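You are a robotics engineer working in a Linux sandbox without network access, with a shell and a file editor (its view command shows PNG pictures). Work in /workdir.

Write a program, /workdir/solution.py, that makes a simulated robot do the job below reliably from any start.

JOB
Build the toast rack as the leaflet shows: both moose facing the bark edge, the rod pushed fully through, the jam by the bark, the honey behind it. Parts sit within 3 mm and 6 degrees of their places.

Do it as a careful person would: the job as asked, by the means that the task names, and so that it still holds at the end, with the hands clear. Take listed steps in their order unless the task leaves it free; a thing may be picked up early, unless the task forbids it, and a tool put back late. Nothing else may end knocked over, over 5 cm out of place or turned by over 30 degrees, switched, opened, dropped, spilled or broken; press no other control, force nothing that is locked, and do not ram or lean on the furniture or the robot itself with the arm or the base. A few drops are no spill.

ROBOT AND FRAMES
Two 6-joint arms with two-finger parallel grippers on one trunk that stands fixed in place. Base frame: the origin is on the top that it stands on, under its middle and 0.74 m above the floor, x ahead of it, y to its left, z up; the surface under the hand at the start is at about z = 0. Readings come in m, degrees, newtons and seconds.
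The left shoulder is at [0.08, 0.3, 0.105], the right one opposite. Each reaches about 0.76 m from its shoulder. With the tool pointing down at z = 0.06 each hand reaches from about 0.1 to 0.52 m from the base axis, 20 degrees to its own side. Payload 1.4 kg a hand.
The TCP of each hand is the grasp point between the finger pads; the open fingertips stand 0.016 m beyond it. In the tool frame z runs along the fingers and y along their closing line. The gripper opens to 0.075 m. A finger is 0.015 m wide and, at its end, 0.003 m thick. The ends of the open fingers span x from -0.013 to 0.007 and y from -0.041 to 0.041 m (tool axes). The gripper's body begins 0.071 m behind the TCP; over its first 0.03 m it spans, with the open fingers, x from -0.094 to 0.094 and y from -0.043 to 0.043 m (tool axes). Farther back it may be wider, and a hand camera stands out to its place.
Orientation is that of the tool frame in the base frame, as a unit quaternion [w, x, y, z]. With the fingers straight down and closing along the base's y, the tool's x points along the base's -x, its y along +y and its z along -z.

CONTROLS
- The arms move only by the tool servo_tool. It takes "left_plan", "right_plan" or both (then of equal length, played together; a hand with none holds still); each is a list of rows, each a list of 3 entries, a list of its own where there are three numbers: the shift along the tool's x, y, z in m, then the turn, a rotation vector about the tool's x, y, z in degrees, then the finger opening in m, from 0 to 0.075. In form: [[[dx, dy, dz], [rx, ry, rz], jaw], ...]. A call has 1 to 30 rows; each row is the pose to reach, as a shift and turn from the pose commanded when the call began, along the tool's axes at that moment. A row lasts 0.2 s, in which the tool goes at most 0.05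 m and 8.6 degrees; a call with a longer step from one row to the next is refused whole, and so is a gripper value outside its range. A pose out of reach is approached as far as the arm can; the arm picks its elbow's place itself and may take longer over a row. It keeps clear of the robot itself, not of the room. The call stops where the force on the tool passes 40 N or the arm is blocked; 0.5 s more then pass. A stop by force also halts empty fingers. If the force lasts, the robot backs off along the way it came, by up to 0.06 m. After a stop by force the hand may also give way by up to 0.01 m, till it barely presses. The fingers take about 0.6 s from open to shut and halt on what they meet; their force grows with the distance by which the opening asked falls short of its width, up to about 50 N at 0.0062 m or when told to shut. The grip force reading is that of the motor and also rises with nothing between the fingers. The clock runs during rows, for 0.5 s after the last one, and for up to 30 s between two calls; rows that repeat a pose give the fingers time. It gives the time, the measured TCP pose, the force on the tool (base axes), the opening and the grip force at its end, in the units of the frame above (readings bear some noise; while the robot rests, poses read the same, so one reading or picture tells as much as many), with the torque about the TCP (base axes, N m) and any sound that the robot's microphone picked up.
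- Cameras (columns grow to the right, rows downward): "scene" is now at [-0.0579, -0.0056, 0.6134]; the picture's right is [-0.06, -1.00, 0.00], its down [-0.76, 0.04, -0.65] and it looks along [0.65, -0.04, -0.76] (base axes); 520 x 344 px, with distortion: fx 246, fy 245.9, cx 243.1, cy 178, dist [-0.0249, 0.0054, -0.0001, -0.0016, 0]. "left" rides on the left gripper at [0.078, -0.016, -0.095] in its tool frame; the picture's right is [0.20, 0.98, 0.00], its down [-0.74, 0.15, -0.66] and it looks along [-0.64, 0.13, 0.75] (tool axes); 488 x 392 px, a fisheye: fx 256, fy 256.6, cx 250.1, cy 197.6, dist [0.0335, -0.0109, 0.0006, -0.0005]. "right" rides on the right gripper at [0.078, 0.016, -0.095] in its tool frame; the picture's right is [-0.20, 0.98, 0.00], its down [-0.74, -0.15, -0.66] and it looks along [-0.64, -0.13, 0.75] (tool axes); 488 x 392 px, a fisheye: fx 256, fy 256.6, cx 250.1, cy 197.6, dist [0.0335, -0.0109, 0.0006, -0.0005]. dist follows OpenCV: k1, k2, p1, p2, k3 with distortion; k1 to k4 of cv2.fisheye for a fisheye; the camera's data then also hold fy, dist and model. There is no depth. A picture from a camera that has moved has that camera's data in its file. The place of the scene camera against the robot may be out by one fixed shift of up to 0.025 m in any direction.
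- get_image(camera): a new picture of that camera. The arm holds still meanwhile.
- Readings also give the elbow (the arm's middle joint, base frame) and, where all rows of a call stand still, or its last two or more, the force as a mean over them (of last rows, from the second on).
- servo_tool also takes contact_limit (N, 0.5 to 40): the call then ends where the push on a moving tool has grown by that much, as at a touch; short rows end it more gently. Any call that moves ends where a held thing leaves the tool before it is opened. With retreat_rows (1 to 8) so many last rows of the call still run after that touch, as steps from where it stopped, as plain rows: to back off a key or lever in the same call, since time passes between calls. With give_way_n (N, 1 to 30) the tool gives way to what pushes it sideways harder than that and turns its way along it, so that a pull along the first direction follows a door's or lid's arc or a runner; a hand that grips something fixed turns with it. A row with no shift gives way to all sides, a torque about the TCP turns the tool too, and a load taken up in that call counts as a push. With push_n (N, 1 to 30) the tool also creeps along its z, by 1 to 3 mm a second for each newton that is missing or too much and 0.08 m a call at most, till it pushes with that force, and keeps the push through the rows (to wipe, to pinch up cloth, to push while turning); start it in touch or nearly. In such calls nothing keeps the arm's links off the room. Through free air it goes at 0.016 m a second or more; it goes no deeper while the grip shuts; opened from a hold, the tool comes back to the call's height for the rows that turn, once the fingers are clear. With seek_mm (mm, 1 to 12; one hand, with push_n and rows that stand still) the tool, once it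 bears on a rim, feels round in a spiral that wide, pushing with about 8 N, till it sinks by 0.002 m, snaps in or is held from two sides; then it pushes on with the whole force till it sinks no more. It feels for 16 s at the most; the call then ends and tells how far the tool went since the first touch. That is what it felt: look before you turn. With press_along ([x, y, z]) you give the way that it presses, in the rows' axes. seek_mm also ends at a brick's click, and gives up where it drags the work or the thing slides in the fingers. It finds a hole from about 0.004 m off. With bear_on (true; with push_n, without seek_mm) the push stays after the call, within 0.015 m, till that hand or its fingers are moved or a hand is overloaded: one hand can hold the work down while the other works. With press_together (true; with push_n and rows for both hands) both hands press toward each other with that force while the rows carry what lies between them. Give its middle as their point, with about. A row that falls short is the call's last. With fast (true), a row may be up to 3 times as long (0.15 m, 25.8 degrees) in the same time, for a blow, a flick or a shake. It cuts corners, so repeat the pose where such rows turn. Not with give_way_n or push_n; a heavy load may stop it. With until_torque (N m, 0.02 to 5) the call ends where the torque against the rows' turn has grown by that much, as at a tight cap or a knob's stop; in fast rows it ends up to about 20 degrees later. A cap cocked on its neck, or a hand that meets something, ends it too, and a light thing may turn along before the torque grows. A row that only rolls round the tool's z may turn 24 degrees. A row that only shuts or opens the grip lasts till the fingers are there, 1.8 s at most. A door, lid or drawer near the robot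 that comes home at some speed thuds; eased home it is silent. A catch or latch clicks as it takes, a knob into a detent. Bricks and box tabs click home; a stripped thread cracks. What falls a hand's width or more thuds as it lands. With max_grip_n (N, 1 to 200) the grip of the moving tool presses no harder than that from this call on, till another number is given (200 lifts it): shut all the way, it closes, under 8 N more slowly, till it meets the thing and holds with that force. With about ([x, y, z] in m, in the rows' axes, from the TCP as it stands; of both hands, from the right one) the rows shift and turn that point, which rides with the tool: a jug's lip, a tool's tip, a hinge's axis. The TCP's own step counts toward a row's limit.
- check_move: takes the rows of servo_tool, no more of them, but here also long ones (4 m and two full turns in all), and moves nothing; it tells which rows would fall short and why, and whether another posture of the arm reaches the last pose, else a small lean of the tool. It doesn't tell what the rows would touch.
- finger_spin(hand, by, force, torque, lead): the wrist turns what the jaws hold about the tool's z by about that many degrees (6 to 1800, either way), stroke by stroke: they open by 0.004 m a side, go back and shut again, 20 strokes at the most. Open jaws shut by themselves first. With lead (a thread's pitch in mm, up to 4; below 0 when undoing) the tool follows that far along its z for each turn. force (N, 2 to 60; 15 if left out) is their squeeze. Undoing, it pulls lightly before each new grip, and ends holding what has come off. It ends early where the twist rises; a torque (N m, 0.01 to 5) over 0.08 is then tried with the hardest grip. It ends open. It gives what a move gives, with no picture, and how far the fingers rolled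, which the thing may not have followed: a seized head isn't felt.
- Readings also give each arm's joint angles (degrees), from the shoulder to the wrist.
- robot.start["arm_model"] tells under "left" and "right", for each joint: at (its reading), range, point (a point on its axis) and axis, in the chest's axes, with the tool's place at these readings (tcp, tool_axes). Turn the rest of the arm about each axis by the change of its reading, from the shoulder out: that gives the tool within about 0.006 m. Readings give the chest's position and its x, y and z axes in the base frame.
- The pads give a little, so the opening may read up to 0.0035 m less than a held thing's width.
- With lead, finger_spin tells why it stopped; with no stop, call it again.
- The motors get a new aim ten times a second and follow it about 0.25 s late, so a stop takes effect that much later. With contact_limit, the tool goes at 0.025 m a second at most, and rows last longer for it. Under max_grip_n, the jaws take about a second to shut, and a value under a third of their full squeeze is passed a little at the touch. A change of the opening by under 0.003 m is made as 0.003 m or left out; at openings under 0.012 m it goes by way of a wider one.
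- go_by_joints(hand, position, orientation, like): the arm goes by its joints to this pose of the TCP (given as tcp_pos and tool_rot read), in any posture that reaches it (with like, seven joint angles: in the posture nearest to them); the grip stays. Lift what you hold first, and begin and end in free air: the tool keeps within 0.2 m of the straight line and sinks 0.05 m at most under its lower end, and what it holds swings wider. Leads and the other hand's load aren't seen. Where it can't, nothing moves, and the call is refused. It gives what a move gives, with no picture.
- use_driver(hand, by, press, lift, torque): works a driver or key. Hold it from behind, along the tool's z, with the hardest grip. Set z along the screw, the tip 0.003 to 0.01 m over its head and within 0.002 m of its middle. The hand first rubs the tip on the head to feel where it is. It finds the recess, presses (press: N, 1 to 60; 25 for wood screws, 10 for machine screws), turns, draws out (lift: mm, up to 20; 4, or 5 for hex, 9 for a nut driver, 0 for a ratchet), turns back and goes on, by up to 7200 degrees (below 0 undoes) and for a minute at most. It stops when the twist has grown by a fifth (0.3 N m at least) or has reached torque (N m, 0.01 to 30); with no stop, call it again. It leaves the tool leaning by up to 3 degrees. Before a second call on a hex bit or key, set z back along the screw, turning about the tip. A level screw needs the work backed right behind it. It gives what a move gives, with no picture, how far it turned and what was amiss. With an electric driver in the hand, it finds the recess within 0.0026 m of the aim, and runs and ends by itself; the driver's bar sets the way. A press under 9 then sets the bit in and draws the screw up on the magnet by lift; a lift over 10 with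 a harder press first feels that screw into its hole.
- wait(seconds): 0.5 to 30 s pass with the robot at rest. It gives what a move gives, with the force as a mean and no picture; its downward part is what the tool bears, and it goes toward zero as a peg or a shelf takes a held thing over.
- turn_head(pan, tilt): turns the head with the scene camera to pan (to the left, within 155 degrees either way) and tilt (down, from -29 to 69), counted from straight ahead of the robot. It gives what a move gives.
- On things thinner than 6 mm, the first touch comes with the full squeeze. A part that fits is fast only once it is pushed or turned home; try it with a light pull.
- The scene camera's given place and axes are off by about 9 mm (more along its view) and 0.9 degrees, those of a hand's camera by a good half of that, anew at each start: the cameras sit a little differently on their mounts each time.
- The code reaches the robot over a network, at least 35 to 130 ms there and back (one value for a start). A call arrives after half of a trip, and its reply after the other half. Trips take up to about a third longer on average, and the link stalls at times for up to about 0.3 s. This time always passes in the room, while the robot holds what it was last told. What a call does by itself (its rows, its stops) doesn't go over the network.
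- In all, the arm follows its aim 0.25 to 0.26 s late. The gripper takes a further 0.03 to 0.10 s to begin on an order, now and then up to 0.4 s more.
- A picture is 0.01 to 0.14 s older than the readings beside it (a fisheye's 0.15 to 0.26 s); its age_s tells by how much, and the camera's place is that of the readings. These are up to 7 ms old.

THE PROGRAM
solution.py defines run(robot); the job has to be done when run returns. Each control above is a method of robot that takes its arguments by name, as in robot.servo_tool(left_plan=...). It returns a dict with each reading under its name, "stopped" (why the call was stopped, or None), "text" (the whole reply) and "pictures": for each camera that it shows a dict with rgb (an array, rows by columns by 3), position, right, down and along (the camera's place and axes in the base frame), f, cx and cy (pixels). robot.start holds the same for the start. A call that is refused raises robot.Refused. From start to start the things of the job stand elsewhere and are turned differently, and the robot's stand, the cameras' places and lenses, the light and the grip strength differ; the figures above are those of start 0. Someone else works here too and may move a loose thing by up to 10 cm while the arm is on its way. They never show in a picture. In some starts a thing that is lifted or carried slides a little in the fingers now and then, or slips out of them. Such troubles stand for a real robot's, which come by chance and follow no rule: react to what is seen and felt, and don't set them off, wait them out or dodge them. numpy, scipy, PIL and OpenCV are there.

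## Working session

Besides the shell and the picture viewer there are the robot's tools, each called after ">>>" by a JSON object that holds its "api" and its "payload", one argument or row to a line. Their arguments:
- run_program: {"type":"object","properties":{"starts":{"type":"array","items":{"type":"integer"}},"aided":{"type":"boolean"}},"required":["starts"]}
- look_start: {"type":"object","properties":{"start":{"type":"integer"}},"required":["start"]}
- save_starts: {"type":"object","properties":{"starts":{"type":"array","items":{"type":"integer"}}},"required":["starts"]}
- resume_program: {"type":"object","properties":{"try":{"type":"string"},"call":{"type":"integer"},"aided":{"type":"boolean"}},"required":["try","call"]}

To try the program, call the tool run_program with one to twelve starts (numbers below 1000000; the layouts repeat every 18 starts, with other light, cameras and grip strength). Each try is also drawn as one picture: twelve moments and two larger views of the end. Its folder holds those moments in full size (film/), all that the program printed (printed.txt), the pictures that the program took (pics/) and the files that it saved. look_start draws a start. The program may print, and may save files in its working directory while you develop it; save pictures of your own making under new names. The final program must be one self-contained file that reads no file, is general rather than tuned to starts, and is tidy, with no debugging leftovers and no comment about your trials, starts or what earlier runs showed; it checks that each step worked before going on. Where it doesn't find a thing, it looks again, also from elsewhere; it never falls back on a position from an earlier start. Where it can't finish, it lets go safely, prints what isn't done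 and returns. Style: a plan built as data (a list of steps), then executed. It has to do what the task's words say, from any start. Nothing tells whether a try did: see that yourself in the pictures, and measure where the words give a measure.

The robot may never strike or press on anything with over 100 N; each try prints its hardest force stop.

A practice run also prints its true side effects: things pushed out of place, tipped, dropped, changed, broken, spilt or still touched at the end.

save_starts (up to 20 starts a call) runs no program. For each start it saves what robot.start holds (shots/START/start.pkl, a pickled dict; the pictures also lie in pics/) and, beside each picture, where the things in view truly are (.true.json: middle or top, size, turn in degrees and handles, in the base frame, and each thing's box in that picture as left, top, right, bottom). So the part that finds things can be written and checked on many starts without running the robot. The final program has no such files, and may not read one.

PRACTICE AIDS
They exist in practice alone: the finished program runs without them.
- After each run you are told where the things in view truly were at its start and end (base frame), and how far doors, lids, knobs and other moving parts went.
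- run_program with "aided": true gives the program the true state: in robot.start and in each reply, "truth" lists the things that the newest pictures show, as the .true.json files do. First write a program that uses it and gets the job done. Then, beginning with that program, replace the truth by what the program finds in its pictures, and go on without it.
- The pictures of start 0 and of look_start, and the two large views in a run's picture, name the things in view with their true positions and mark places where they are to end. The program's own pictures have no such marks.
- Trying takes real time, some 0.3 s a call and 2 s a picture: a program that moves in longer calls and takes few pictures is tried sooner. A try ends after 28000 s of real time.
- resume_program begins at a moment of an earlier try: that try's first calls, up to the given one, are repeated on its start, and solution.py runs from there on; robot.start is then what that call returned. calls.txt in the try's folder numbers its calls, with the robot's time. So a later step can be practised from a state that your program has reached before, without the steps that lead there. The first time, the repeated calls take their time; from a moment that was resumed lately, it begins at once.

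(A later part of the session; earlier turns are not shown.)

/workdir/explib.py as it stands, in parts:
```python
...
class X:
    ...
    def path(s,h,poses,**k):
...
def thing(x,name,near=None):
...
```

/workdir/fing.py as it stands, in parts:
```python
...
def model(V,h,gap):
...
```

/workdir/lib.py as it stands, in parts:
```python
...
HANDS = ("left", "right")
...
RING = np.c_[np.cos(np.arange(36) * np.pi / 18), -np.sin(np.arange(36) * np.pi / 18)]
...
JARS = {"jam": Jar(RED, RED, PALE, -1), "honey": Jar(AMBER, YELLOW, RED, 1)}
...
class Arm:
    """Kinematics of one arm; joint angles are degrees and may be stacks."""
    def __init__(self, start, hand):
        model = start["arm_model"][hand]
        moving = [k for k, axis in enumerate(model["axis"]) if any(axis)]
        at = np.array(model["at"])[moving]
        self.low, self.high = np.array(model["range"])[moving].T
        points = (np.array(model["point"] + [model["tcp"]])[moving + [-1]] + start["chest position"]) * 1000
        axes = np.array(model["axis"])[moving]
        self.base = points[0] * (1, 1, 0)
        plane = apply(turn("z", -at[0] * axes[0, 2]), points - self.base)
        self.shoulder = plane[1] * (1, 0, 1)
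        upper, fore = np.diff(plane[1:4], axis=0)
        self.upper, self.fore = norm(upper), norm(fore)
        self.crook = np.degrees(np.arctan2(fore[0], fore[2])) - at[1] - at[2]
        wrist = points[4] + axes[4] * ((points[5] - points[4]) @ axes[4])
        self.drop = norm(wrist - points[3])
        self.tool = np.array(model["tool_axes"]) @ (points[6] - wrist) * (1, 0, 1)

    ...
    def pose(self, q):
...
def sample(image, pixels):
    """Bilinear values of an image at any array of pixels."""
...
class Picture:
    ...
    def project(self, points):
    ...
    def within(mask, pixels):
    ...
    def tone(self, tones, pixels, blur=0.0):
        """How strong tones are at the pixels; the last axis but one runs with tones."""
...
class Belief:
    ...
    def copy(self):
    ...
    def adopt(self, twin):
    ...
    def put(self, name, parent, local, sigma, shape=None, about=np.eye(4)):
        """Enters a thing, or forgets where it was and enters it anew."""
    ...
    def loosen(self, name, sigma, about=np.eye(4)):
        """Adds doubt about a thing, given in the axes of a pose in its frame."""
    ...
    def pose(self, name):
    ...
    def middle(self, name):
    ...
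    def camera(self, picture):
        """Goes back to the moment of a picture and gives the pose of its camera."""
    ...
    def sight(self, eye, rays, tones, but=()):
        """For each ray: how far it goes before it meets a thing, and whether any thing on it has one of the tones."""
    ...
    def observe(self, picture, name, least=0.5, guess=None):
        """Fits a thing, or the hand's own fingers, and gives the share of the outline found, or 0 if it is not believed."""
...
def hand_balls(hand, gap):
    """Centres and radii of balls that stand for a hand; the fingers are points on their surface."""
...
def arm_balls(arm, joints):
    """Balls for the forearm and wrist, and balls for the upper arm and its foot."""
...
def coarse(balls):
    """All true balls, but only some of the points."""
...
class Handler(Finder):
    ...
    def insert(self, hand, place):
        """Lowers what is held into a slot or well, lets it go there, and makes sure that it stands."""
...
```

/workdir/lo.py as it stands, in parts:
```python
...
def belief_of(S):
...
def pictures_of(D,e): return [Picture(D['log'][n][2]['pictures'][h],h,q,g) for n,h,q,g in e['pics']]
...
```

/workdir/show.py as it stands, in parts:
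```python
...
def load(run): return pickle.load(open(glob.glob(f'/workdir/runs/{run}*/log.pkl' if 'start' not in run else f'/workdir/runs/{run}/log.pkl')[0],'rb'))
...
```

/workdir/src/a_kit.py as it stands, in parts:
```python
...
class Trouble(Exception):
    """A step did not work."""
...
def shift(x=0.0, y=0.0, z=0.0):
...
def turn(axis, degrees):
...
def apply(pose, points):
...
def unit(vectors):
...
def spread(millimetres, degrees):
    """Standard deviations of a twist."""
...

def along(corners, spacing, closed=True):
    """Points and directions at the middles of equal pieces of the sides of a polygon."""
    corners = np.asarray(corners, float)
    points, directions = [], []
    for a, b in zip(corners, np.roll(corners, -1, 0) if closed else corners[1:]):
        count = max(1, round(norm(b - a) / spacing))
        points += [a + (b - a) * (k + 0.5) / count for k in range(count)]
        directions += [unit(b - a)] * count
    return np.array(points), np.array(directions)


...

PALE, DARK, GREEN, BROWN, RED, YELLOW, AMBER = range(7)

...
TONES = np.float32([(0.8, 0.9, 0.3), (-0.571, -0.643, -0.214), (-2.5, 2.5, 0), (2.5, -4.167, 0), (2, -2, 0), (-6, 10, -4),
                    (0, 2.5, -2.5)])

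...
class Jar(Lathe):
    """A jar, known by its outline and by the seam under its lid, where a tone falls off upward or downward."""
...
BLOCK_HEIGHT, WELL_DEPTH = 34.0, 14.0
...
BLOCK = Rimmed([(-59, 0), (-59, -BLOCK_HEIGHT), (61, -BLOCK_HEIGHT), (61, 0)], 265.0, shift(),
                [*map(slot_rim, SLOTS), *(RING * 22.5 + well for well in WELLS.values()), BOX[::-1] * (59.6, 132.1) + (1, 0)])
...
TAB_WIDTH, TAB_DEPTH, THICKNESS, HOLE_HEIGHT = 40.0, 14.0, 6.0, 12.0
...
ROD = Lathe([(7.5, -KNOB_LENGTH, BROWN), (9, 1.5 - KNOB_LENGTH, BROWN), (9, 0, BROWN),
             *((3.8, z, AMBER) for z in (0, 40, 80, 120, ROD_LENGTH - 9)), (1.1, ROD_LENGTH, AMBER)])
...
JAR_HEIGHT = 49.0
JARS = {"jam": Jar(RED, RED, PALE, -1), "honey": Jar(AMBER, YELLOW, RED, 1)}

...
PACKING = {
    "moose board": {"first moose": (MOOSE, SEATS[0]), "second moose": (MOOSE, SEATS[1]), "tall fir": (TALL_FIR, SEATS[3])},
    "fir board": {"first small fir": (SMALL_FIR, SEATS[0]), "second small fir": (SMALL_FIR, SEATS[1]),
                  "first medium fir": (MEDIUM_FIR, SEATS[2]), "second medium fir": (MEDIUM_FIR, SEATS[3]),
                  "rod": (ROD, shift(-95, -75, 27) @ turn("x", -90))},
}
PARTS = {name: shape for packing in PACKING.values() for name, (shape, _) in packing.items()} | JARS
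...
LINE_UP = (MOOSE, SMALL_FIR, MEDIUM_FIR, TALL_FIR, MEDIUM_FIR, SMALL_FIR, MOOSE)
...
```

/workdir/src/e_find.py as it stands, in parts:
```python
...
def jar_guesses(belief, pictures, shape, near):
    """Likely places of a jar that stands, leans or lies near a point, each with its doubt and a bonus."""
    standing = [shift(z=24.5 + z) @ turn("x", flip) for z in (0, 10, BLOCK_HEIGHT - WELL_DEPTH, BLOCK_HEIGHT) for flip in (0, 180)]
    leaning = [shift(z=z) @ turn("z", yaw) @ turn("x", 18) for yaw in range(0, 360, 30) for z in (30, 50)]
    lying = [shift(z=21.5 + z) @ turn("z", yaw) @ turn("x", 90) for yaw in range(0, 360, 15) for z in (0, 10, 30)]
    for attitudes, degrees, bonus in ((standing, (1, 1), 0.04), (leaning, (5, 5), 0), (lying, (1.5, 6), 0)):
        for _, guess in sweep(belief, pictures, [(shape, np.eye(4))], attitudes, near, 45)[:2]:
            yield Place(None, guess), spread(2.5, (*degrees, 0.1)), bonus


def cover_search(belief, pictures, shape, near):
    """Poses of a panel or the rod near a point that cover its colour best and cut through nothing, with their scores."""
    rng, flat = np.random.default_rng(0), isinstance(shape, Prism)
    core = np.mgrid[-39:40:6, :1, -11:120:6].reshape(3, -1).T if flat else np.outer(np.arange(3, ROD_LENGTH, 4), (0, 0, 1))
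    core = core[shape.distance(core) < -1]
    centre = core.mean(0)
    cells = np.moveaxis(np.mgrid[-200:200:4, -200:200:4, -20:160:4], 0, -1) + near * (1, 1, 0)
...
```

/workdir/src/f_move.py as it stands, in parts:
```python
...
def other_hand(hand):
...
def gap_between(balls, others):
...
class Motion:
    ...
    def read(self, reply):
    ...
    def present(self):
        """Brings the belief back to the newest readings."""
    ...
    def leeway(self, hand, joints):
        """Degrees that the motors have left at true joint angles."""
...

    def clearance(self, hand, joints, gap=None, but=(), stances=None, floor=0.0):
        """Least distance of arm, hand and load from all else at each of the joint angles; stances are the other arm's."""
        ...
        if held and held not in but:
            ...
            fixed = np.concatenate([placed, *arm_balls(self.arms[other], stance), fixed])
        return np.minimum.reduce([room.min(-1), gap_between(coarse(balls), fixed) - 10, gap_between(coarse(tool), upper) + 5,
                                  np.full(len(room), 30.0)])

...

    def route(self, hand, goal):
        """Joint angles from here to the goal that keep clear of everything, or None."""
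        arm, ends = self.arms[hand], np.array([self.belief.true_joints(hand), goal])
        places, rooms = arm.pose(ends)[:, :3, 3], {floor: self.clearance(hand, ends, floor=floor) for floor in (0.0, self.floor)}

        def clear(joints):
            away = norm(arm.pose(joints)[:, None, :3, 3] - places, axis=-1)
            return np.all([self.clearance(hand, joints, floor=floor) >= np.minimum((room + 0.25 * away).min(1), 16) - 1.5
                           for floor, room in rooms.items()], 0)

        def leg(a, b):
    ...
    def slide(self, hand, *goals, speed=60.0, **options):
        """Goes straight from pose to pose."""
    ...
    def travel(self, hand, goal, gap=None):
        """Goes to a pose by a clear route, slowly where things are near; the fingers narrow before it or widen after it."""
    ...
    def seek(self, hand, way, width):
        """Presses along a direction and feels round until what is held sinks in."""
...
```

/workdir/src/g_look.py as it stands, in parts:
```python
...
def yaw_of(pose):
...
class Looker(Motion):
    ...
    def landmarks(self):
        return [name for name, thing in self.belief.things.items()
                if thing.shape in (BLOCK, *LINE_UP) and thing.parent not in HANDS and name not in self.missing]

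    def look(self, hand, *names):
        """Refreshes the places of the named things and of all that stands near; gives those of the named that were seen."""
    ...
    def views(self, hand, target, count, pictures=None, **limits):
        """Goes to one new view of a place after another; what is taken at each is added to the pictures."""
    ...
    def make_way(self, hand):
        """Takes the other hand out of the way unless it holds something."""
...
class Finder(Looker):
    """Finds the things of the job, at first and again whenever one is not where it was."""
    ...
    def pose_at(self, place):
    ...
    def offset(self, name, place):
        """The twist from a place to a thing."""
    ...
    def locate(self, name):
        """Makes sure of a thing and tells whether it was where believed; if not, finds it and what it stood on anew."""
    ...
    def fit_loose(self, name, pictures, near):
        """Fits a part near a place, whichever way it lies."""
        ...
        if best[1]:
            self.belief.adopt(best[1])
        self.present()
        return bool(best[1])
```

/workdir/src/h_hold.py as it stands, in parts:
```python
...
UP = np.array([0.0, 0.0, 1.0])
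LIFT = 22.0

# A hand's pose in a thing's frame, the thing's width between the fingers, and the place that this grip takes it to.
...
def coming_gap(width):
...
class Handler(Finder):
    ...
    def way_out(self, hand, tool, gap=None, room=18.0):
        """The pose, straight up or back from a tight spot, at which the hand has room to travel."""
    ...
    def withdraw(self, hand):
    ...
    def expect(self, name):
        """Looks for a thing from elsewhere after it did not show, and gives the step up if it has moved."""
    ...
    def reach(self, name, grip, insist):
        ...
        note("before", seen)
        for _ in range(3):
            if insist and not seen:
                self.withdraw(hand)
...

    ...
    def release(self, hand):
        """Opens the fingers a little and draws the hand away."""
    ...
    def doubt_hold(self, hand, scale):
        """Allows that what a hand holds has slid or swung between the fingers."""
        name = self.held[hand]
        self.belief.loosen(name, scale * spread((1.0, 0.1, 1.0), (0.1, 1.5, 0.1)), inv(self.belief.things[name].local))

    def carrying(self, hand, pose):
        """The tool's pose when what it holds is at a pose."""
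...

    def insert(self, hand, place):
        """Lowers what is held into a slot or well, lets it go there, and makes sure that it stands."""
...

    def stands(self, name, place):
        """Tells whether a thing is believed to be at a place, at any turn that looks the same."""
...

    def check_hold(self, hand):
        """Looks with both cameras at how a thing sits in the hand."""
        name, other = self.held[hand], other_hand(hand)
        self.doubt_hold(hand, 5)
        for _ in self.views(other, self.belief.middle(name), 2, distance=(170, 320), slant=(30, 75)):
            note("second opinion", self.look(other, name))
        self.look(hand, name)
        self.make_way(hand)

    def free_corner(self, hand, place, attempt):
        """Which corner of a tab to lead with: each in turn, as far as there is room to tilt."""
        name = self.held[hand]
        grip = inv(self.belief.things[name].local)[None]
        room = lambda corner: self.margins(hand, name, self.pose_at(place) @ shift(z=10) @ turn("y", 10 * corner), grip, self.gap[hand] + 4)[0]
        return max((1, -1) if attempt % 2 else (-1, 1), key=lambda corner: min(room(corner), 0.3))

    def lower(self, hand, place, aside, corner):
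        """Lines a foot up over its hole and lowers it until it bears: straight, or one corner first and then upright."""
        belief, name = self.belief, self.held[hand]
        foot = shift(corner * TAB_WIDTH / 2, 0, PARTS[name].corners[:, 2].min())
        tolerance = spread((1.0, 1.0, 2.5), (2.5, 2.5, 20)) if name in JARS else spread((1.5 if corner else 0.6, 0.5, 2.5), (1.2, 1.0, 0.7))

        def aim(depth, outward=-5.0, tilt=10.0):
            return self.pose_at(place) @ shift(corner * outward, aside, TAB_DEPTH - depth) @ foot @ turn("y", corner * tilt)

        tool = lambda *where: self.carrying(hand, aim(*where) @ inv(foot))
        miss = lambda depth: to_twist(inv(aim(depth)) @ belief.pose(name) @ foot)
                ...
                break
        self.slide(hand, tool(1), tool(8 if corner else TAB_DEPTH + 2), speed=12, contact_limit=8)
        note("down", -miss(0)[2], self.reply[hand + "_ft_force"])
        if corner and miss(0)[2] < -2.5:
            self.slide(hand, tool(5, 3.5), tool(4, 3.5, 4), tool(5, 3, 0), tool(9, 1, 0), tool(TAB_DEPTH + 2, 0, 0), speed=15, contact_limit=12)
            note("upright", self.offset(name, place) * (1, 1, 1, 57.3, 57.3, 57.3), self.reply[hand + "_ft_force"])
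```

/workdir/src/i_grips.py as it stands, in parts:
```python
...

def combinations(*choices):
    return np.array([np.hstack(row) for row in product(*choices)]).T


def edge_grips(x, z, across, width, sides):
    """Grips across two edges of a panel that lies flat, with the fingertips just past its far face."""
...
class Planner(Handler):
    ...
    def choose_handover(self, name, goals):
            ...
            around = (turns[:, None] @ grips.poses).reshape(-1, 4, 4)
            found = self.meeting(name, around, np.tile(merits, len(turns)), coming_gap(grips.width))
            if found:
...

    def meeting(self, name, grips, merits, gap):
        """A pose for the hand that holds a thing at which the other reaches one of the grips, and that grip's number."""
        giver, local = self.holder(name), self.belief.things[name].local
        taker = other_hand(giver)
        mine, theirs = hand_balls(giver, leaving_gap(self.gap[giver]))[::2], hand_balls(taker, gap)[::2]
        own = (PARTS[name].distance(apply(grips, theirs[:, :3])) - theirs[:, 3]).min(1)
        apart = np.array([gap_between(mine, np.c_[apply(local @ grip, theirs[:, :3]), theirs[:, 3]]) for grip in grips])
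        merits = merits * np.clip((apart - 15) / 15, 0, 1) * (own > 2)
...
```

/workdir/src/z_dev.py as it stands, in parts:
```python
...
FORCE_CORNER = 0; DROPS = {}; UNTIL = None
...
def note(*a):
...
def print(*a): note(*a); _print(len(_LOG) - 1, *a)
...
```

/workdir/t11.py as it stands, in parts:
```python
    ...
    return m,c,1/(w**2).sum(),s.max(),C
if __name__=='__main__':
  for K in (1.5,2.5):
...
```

View /workdir/v/a.png

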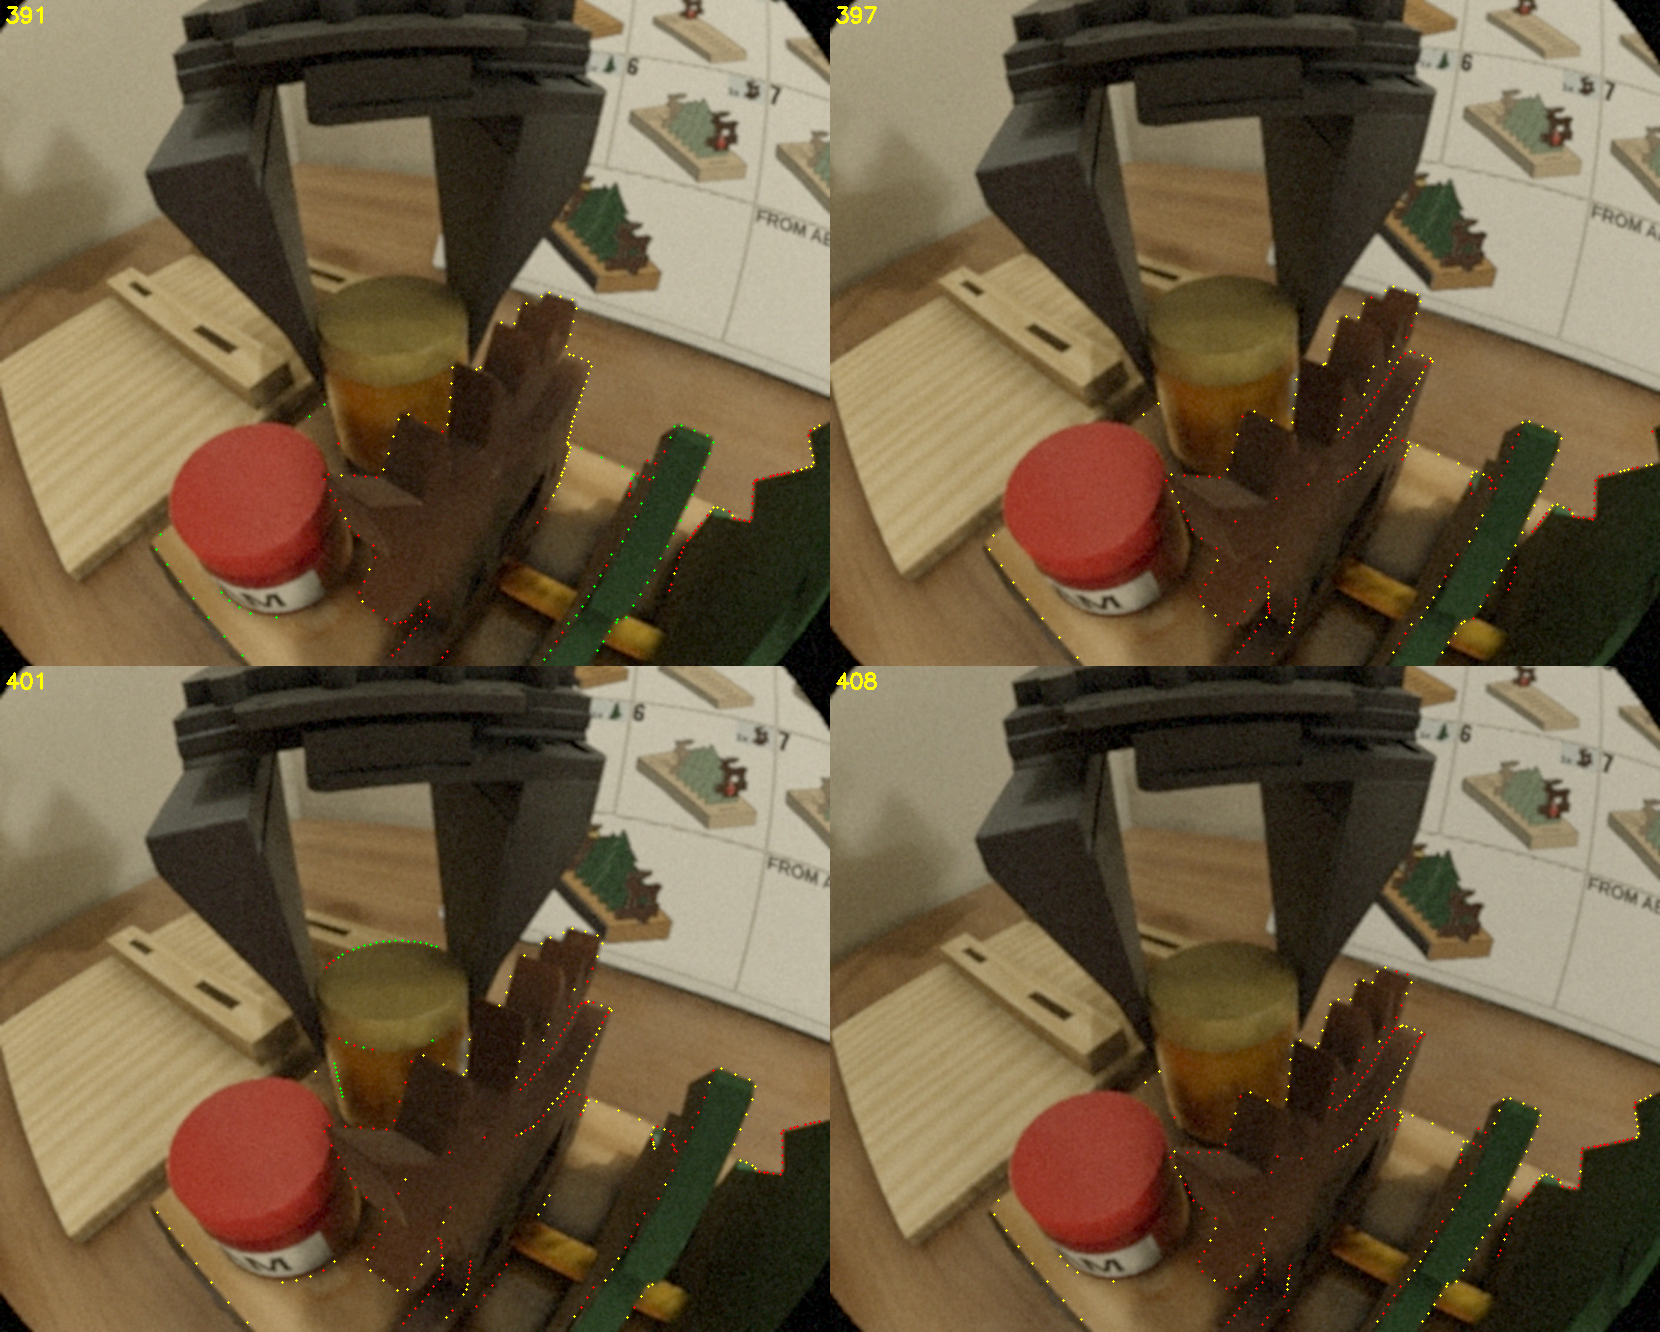

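```bash
cd /workdir && cat > /tmp/m.py <<'EOF'
import sys; sys.path.insert(0,'/workdir')
from lo import *
import os
for run in sorted(os.listdir('runs')):
    if run[:3] not in ('015','016','017') or not os.path.exists(f'runs/{run}/log.pkl'): continue
    D=load(run); S=D['log'][0][2]; arms={h:Arm(S,h) for h in HANDS}; mins=[]
    for i,(n,k,r) in enumerate(D['log']):
        if n!='servo_tool': continue
        B={}
        for h in HANDS:
            q=np.array(r[h+'_joint angles'])[[0,1,3,4,5,6]]; l=coarse(hand_balls(h,r[h+'_finger_gap']*1000)); B[h]=np.concatenate([np.c_[apply(arms[h].pose(q),l[:,:3]),l[:,3]],*arm_balls(arms[h],q)])
        d=norm(B['left'][:,None,:3]-B['right'][:,:3],axis=-1)-B['left'][:,None,3]-B['right'][:,3]; a,b=np.unravel_index(d.argmin(),d.shape)
        msg=[v for a_,v in r.items() if 'out of reach' in a_]
        if msg: print(run,i,round(d.min()),a,B['left'][a,3],b,B['right'][b,3],len(B['left']),msg[0][:100])
        elif d.min()<45: mins.append((round(d.min()),int(B['left'][a,3]),int(B['right'][b,3])))
    print(run,'fine',sorted(set(mins))[:12])
EOF
python /tmp/m.py
```

```text
015_start19 fine [(-16, 19, 0), (-10, 19, 0), (-4, 19, 0), (-3, 19, 0), (-2, 19, 0), (2, 19, 0), (3, 19, 0)]
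015_start24 fine []
016_start28 fine []
016_start29 fine [(37, 19, 0), (39, 19, 0)]
016_start30 fine []
016_start31 fine []
017_start32 133 504 53 48.0 53 48.0 65 row 7 (row 7: joint 4 at its end (1 is at the shoulder); short by 0.003 m and 3.0 degrees)
017_start32 136 504 53 48.0 53 48.0 65 row 3 (row 3: joint 4 at its end (1 is at the shoulder); short by 0.005 m and 4.0 degrees)
017_start32 139 504 53 48.0 53 48.0 65 row 3 (row 3: joint 4 at its end (1 is at the shoulder); short by 0.004 m and 3.0 degrees)
017_start32 142 504 53 48.0 53 48.0 65 row 3 (row 3: joint 4 at its end (1 is at the shoulder); short by 0.003 m and 3.0 degrees)
017_start32 145 504 53 48.0 53 48.0 65 row 5 (row 5: joint 4 at its end (1 is at the shoulder); short by 0.001 m and 3.0 degrees)
017_start32 148 504 53 48.0 53 48.0 65 row 3 (row 3: joint 4 at its end (1 is at the shoulder); short by 0.004 m and 0.0 degrees)
017_start32 fine [(-18, 19, 42), (-11, 19, 42), (9, 19, 42), (42, 42, 19)]
017_start33 fine []
017_start34 fine [(-9, 0, 19), (-1, 0, 19), (-1, 19, 38), (5, 19, 42), (22, 42, 19), (24, 42, 19), (29, 42, 19), (30, 42, 19), (35, 25, 19)]
017_start35 421 358 37 25.0 56 48.0 65 row 6 (row 6: the arm would meet the other arm; short by 0.015 m and 2.0 degrees)
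017_start35 422 358 37 25.0 56 48.0 65 row 1 (row 1: the arm would meet the other arm; short by 0.007 m and 2.0 degrees)
017_start35 423 358 37 25.0 56 48.0 65 row 1 (row 1: the arm would meet the other arm; short by 0.005 m and 3.0 degrees)
017_start35 fine [(-35, 19, 42), (-30, 19, 42), (10, 19, 42)]
017_start36 fine [(-25, 19, 42), (4, 19, 42), (6, 19, 42), (7, 19, 42), (17, 42, 19), (20, 42, 19), (21, 42, 19), (26, 42, 19)]
017_start37 fine [(-15, 19, 0), (-12, 19, 0), (-11, 19, 0), (-5, 19, 0), (-4, 19, 0), (2, 19, 0), (3, 19, 0), (4, 19, 0)]
```

```bash
cd /workdir && sed -i "s|q=np.array(r\[h+'_joint angles'\])\[\[0,1,3,4,5,6\]\]|q=arms[h].joints(frame(Rotation.from_quat(np.roll(r[h+'_tool_rot'],-1)).as_matrix(),np.array(r[h+'_tcp_pos'])*1000))|" /tmp/m.py && python /tmp/m.py | grep -v "joint 4"
```

```text
015_start19 fine []
015_start24 fine []
016_start28 fine [(23, 19, 25), (33, 19, 0), (34, 19, 0), (34, 19, 25)]
016_start29 fine []
016_start30 fine [(23, 0, 25), (38, 0, 19)]
016_start31 fine [(12, 0, 0), (13, 0, 0), (15, 0, 0), (17, 0, 0), (19, 0, 0), (23, 0, 0), (25, 0, 0), (25, 0, 19), (28, 0, 19), (31, 0, 0), (31, 0, 19), (32, 0, 0)]
017_start32 fine [(30, 0, 19), (43, 0, 19)]
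017_start33 fine [(38, 0, 19), (39, 0, 19)]
017_start34 fine [(16, 0, 0), (18, 0, 0), (23, 0, 0), (25, 0, 0), (26, 0, 0), (31, 25, 0), (41, 0, 0), (42, 0, 0)]
017_start35 421 3 30 19.0 52 42.0 65 row 6 (row 6: the arm would meet the other arm; short by 0.015 m and 2.0 degrees)
017_start35 422 3 30 19.0 52 42.0 65 row 1 (row 1: the arm would meet the other arm; short by 0.007 m and 2.0 degrees)
017_start35 423 3 30 19.0 52 42.0 65 row 1 (row 1: the arm would meet the other arm; short by 0.005 m and 3.0 degrees)
017_start35 fine [(6, 19, 42), (7, 19, 42), (14, 19, 19), (17, 0, 19), (35, 19, 25), (40, 19, 25)]
017_start36 fine []
017_start37 fine [(1, 19, 25), (2, 19, 25), (3, 19, 25), (4, 0, 0), (4, 19, 25), (5, 19, 25), (6, 0, 0), (6, 19, 25), (7, 0, 0), (7, 19, 25), (8, 0, 0), (8, 0, 25)]
```

```bash
cd /workdir && cat > t12.py <<'EOF'
from lo import *
import os
def lid_up(b,pics,name):
    shape=JARS[name]; pose=b.pose(name); out=[]
    ring=np.c_[RING*21,np.zeros(36)]; bands=np.array([ring+(0,0,z) for z in (20.5,-20.5)])
    for p in pics:
        cam=b.camera(p); eye=cam[:3,3]; P=apply(pose,bands); px=p.project(apply(inv(cam),P)); ways=(P-eye).reshape(-1,3)
        free=(b.sight(eye,unit(ways),set(),but=[name])[0]>norm(ways,axis=1)).reshape(2,-1)
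        ok=(((unit(apply(inv(pose),[eye])-bands)*ring).sum(-1)>6)&p.within(p.clear,px)&free).all(0)
        out+=list(np.subtract(*sample(p.logs,px))[ok])
    return np.median(out,0) if out else np.zeros(3),len(out)
if __name__=='__main__':
  np.set_printoptions(precision=2)
  for run in sorted(os.listdir('runs')):
    if run[:3] not in ('016','017') or not os.path.exists(f'runs/{run}/log.pkl'): continue
    D=load(run)
    for e in D['ev']:
        if e['kind']=='loose' and e['name'] in JARS and e['ok']:
            b=belief_of(e['state']); pics=pictures_of(D,e); b.put(e['name'],None,e['pose'],spread(1,1),JARS[e['name']])
            for p in pics: b.observe(p,e['name'],.4)
            print(run,e['n'],e['name'],e['pose'][:3,2],*lid_up(b,pics,e['name']))
EOF
python t12.py
```

```text
016_start28 76 jam [0.03 0.   1.  ] [0.78 0.26 0.36] 14
016_start28 85 honey [0.01 0.01 1.  ] [0.35 0.59 0.73] 24
016_start29 77 jam [-0.  0. -1.] [-0.93 -0.46 -0.45] 22
016_start29 86 honey [ 0.3  -0.    0.95] [0.6  0.92 1.02] 24
016_start30 76 jam [ 0.01 -0.02  1.  ] [1.07 0.51 0.31] 11
016_start30 85 honey [ 0.01 -0.    1.  ] [0.49 0.84 0.9 ] 23
016_start31 76 jam [0.   0.03 1.  ] [ 0.45 -0.51 -0.33] 22
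016_start31 85 honey [0.01 0.01 1.  ] [0.34 0.49 0.5 ] 8
016_start31 767 jam [-0.    0.03  1.  ] [ 0.41 -0.57 -0.43] 23
016_start31 800 jam [-0.65  0.76  0.  ] [ 0.23 -0.07 -0.21] 40
017_start32 77 jam [-0.02  0.01  1.  ] [ 0.19 -0.73 -0.59] 22
017_start32 86 honey [0.02 0.   1.  ] [0.53 0.82 0.99] 20
017_start33 76 jam [0.02 0.   1.  ] [1.08 0.7  0.73] 23
017_start33 85 honey [ 0.01 -0.    1.  ] [0.65 0.99 1.24] 24
017_start34 76 jam [ 0.01 -0.   -1.  ] [-0.43  0.31  0.11] 17
017_start34 85 honey [-1.    0.08 -0.01] [-0.01  0.2   0.59] 37
017_start35 76 jam [ 0.01 -0.01  1.  ] [0.85 0.31 0.4 ] 14
017_start35 87 honey [ 0.02 -0.    1.  ] [0.66 0.99 1.05] 29
017_start36 76 jam [ 0.02 -0.01  1.  ] [1.15 0.28 0.19] 10
017_start36 85 honey [ 0.02 -0.01  1.  ] [0.22 0.45 0.77] 24
017_start37 76 jam [-0.01  0.03 -1.  ] [-0.49  0.22  0.09] 23
017_start37 85 honey [ 0.29 -0.02  0.96] [0.7  1.01 1.1 ] 13
```

```bash
cd /workdir && python - <<'EOF'
import re
def sub(path,a,b,count=1):
    s=open(path).read(); assert a in s,(path,a); open(path,'w').write(s.replace(a,b,count))
sub('src/a_kit.py','PALE, DARK, GREEN, BROWN, RED, YELLOW, AMBER = range(7)','PALE, DARK, GREEN, BROWN, RED, YELLOW, AMBER, SCARLET = range(8)')
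sub('src/a_kit.py','(0, 2.5, -2.5)])','(0, 2.5, -2.5), (1.5, -0.5, 0)])')
sub('src/a_kit.py','Jar(RED, RED, PALE, -1)','Jar(RED, RED, SCARLET, -1)')
sub('src/a_kit.py','''        self.low, self.high = np.array(model["range"])[moving].T
''','''        self.low, self.high = np.array(model["range"])[moving].T + np.outer((1, -1), (0, 0, 0, 2.5, 1, 0))
''')
sub('src/e_find.py','''    standing = [shift(z=24.5 + z) @ turn("x", flip) for z in (0, 10, BLOCK_HEIGHT - WELL_DEPTH, BLOCK_HEIGHT) for flip in (0, 180)]''',
'''    standing = [shift(z=24.5 + z) for z in (0, 10, BLOCK_HEIGHT - WELL_DEPTH, BLOCK_HEIGHT)]''')
sub('src/e_find.py','''def cover_search(''','''def lid_contrast(belief, pictures, name):
    """How much more like a lid the upper end of a jar looks than the lower."""
    seam, pose, contrasts = JARS[name].seam, belief.pose(name), [0.0]
    bands = seam.points * (1, 1, 0) + np.array([[(0, 0, 20.5)], [(0, 0, -20.5)]])
    for picture in pictures:
        camera = belief.camera(picture)
        pixels, ways = picture.project(apply(inv(camera) @ pose, bands)), apply(pose, bands).reshape(-1, 3) - camera[:3, 3]
        free = belief.sight(camera[:3, 3], unit(ways), set(), but=[name])[0] > norm(ways, axis=1)
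        facing = (unit((inv(pose) @ camera)[:3, 3] - bands) * bands * (1, 1, 0)).sum(-1) > 6
        upper, lower = picture.tone(seam.tones, pixels)
        contrasts += list(((lower - upper) * seam.outward[:, 2])[(facing & free.reshape(2, -1) & picture.within(picture.clear, pixels)).all(0)])
    return np.median(contrasts)


def cover_search(''')
sub('src/g_look.py','''            self.belief.adopt(best[1])
        self.present()''','''            self.belief.adopt(best[1])
            if name in JARS and lid_contrast(self.belief, pictures, name) < -0.1:
                self.belief.put(name, None, self.belief.pose(name) @ turn("x", 180), spread(1.5, (2, 2, 0.1)))
                for picture in pictures:
                    self.belief.observe(picture, name, 0.4)
        self.present()''')
sub('src/g_look.py','''                if thing.shape in (BLOCK, *LINE_UP) and thing.parent not in HANDS and name not in self.missing]''',
'''                if (thing.shape is BLOCK or thing.parent == "block" or thing.shape in LINE_UP and thing.parent in PACKING)
                and thing.shape is not ROD and name not in self.missing]''')
# berth
sub('src/f_move.py','def clearance(self, hand, joints, gap=None, but=(), stances=None, floor=0.0):','def clearance(self, hand, joints, gap=None, but=(), stances=None, floor=0.0, berth=10.0):')
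sub('src/f_move.py','gap_between(coarse(balls), fixed) - 10,','gap_between(coarse(balls), fixed) - berth,')
sub('src/f_move.py','''    def route(self, hand, goal):
        """Joint angles from here to the goal that keep clear of everything, or None."""''','''    def route(self, hand, goal, berth):
        """Joint angles from here to the goal that keep clear of everything, and by the berth of the other arm; or None."""''')
sub('src/f_move.py','{floor: self.clearance(hand, ends, floor=floor) for floor in (0.0, self.floor)}','{floor: self.clearance(hand, ends, floor=floor, berth=berth) for floor in (0.0, self.floor)}')
sub('src/f_move.py','self.clearance(hand, joints, floor=floor) >= np.minimum(','self.clearance(hand, joints, floor=floor, berth=berth) >= np.minimum(')
sub('src/f_move.py','''        for _ in range(3):
            joints = self.route(hand, target) if''','''        for berth in (25, 45, 60):
            joints = self.route(hand, target, berth) if''')
# handover
sub('src/i_grips.py','''        apart = np.array([gap_between(mine, np.c_[apply(local @ grip, theirs[:, :3]), theirs[:, 3]]) for grip in grips])''',
'''        theirs = np.r_[theirs, hand_balls(taker, width)[1::2]]
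        apart = np.array([gap_between(mine, np.c_[apply(local @ grip, theirs[:, :3]), theirs[:, 3]]) for grip in grips])''')
sub('src/i_grips.py','''    def meeting(self, name, grips, merits, gap):''','''    def meeting(self, name, grips, merits, width):''')
sub('src/i_grips.py','''        taker = other_hand(giver)
        mine,''','''        taker, gap = other_hand(giver), coming_gap(width)
        mine,''')
sub('src/i_grips.py','np.tile(merits, len(turns)), coming_gap(grips.width))','np.tile(merits, len(turns)), grips.width)')
s=open('src/h_hold.py').read()
a=s.index('    def insert(self, hand, place):'); b=s.index('    def stands(')
s=s[:a]+'''    def come_over(self, hand, place):
        """Brings what is held over a slot or well, and makes sure of the hole and of the hold."""
        name = self.held[hand]
        for round in range(3):
            self.make_way(hand)
            self.travel(hand, self.way_out(hand, self.carrying(hand, self.pose_at(place) @ shift(z=LIFT))))
            self.doubt_hold(hand, 2.5 if name in JARS else 1)
            seen = self.look(hand, place.parent, name)
            note("way in", seen)
            if place.parent not in seen and round == 0:
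                self.expect(place.parent)
            elif name not in seen and round < 2:
                self.check_hold(hand)
            else:
                return

    def insert(self, hand, place):
        """Lowers what is held into a slot or well, lets it go there, and makes sure that it stands."""
        belief, name = self.belief, self.held[hand]
        self.come_over(hand, place)
        for attempt, aside in enumerate((0, 0, 0, 0.9, -0.9, 1.8, -1.8)):
            self.lower(hand, place, aside, corner=0 if name in JARS or not attempt + FORCE_CORNER else self.free_corner(hand, place, attempt))
            if self.offset(name, place)[2] > SEATED and name in JARS:
                self.seek(hand, -UP, 5)
            height = self.offset(name, place)[2]
            if height < SEATED:
                break
            if attempt == 0 and height > TAB_DEPTH - 3:
                belief.things[name].local = belief.things[name].local @ shift(z=TAB_DEPTH - 1 - height)
            self.slide(hand, self.carrying(hand, shift(z=LIFT - height) @ belief.pose(name)), speed=25)
            if attempt in (0, 2):
                self.check_hold(hand)
                self.travel(hand, self.way_out(hand, self.carrying(hand, self.pose_at(place) @ shift(z=LIFT))))
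                self.look(hand, place.parent)
        else:
            raise Trouble(f"the {name} did not go in")
        belief.put(name, place.parent, place.local, spread((0.5, 0.5, 2), (1.5, 1, 0.7)))
        self.release(hand)
        seen = self.look(hand, name)
        note("placed", name, seen, self.offset(name, place) * (1, 1, 1, 57.3, 57.3, 57.3))
        if not seen:
            self.locate(name)
        if not self.stands(name, place):
            raise Trouble(f"the {name} does not stand right")

'''+s[b:]
a=s.index('    def check_hold(self, hand):'); b=s.index('    def free_corner(')
s=s[:a]+'''    def check_hold(self, hand):
        """Lifts what a hand holds into the open, and looks with the other camera at how it sits in the fingers."""
        belief, name, other = self.belief, self.held[hand], other_hand(hand)
        self.withdraw(hand)
        rise, lean = combinations((150, 120, 90), (0, 15, 30))
        tools = shift(z=np.maximum(rise - belief.middle(name)[2], 0)) @ belief.pose(hand) @ turn("y", -lean)
        for tool in tools[self.leeway(hand, self.arms[hand].joints(tools)) > 5][:1]:
            with suppress(NoWay):
                self.travel(hand, tool)
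        self.look(hand)
        facing = yaw_of(belief.pose("block")) + (90 if other == "right" else -90)
        limits = dict(heading=(facing - 50, facing + 50)) if PARTS[name] in LINE_UP else {}
        sightings = 0
        for _ in self.views(other, belief.middle(name), 4, distance=(150, 380), slant=(35, 80), **limits):
            self.look(other)
            trial = belief.copy()
            trial.loosen(name, SLIDING * (1 if sightings else 6), inv(belief.things[name].local))
            if trial.observe(self.album[-1], name):
                belief.adopt(trial)
                sightings += 1
            note("second opinion", sightings)
            if sightings == 2:
                break
        self.make_way(hand)

'''+s[b:]
s=s.replace('''self.belief.loosen(name, scale * spread((1.0, 0.1, 1.0), (0.1, 1.5, 0.1)), inv(''','''self.belief.loosen(name, scale * SLIDING, inv(''')
s=s.replace('''LIFT = 22.0
''','''LIFT, SEATED = 22.0, 4.0
SLIDING = spread((1.0, 0.1, 1.0), (0.1, 1.5, 0.1))
''')
s=s.replace('def aim(depth, outward=-5.0, tilt=10.0):','def aim(depth, outward=-7.0, tilt=10.0):')
s=s.replace('tool(8 if corner else TAB_DEPTH + 2), speed=12','tool(9 if corner else TAB_DEPTH + 2), speed=12')
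s=s.replace('self.slide(hand, tool(5, 3.5), tool(4, 3.5, 4), tool(5, 3, 0), tool(9, 1, 0), tool(TAB_DEPTH + 2, 0, 0), speed=15, contact_limit=12)',
 'self.slide(hand, tool(8, 0), tool(9, 3), tool(10, 2.5, 5), tool(12, 1.5, 0), tool(TAB_DEPTH + 2, 0, 0), speed=15, contact_limit=14)')
open('src/h_hold.py','w').write(s)
s=open('src/i_grips.py').read()
c='''def combinations(*choices):
    return np.array([np.hstack(row) for row in product(*choices)]).T


'''
s=s.replace(c,''); open('src/i_grips.py','w').write(s)
sub('src/a_kit.py','def along(corners',c+'def along(corners')
EOF
./build.sh; cat >> t12.py <<'EOF'
EOF
python - <<'EOF'
from lo import *
import os,types
np.set_printoptions(precision=2)
for run in sorted(os.listdir('runs')):
    if run[:3] not in ('016','017') or not os.path.exists(f'runs/{run}/log.pkl'): continue
    D=load(run)
    for e in D['ev']:
        if e['kind']=='loose' and e['name'] in JARS and e['ok']:
            b=belief_of(e['state']); pics=pictures_of(D,e); j=types.SimpleNamespace(belief=b,present=lambda:0)
            ok=Finder.fit_loose(j,e['name'],pics,e['near'])
            print(run,e['n'],e['name'],ok,e['pose'][:3,2],b.pose(e['name'])[:3,2],b.pose(e['name'])[:3,3]-e['pose'][:3,3],round(lid_contrast(b,pics,e['name']),2))
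EOF
```

```text
Traceback (most recent call last):
  File "<stdin>", line 7, in <module>
  File "<stdin>", line 3, in sub
AssertionError: ('src/a_kit.py', '        self.low, self.high = np.array(model["range"])[moving].T\n')
Traceback (most recent call last):
  File "<stdin>", line 11, in <module>
NameError: name 'lid_contrast' is not defined
```

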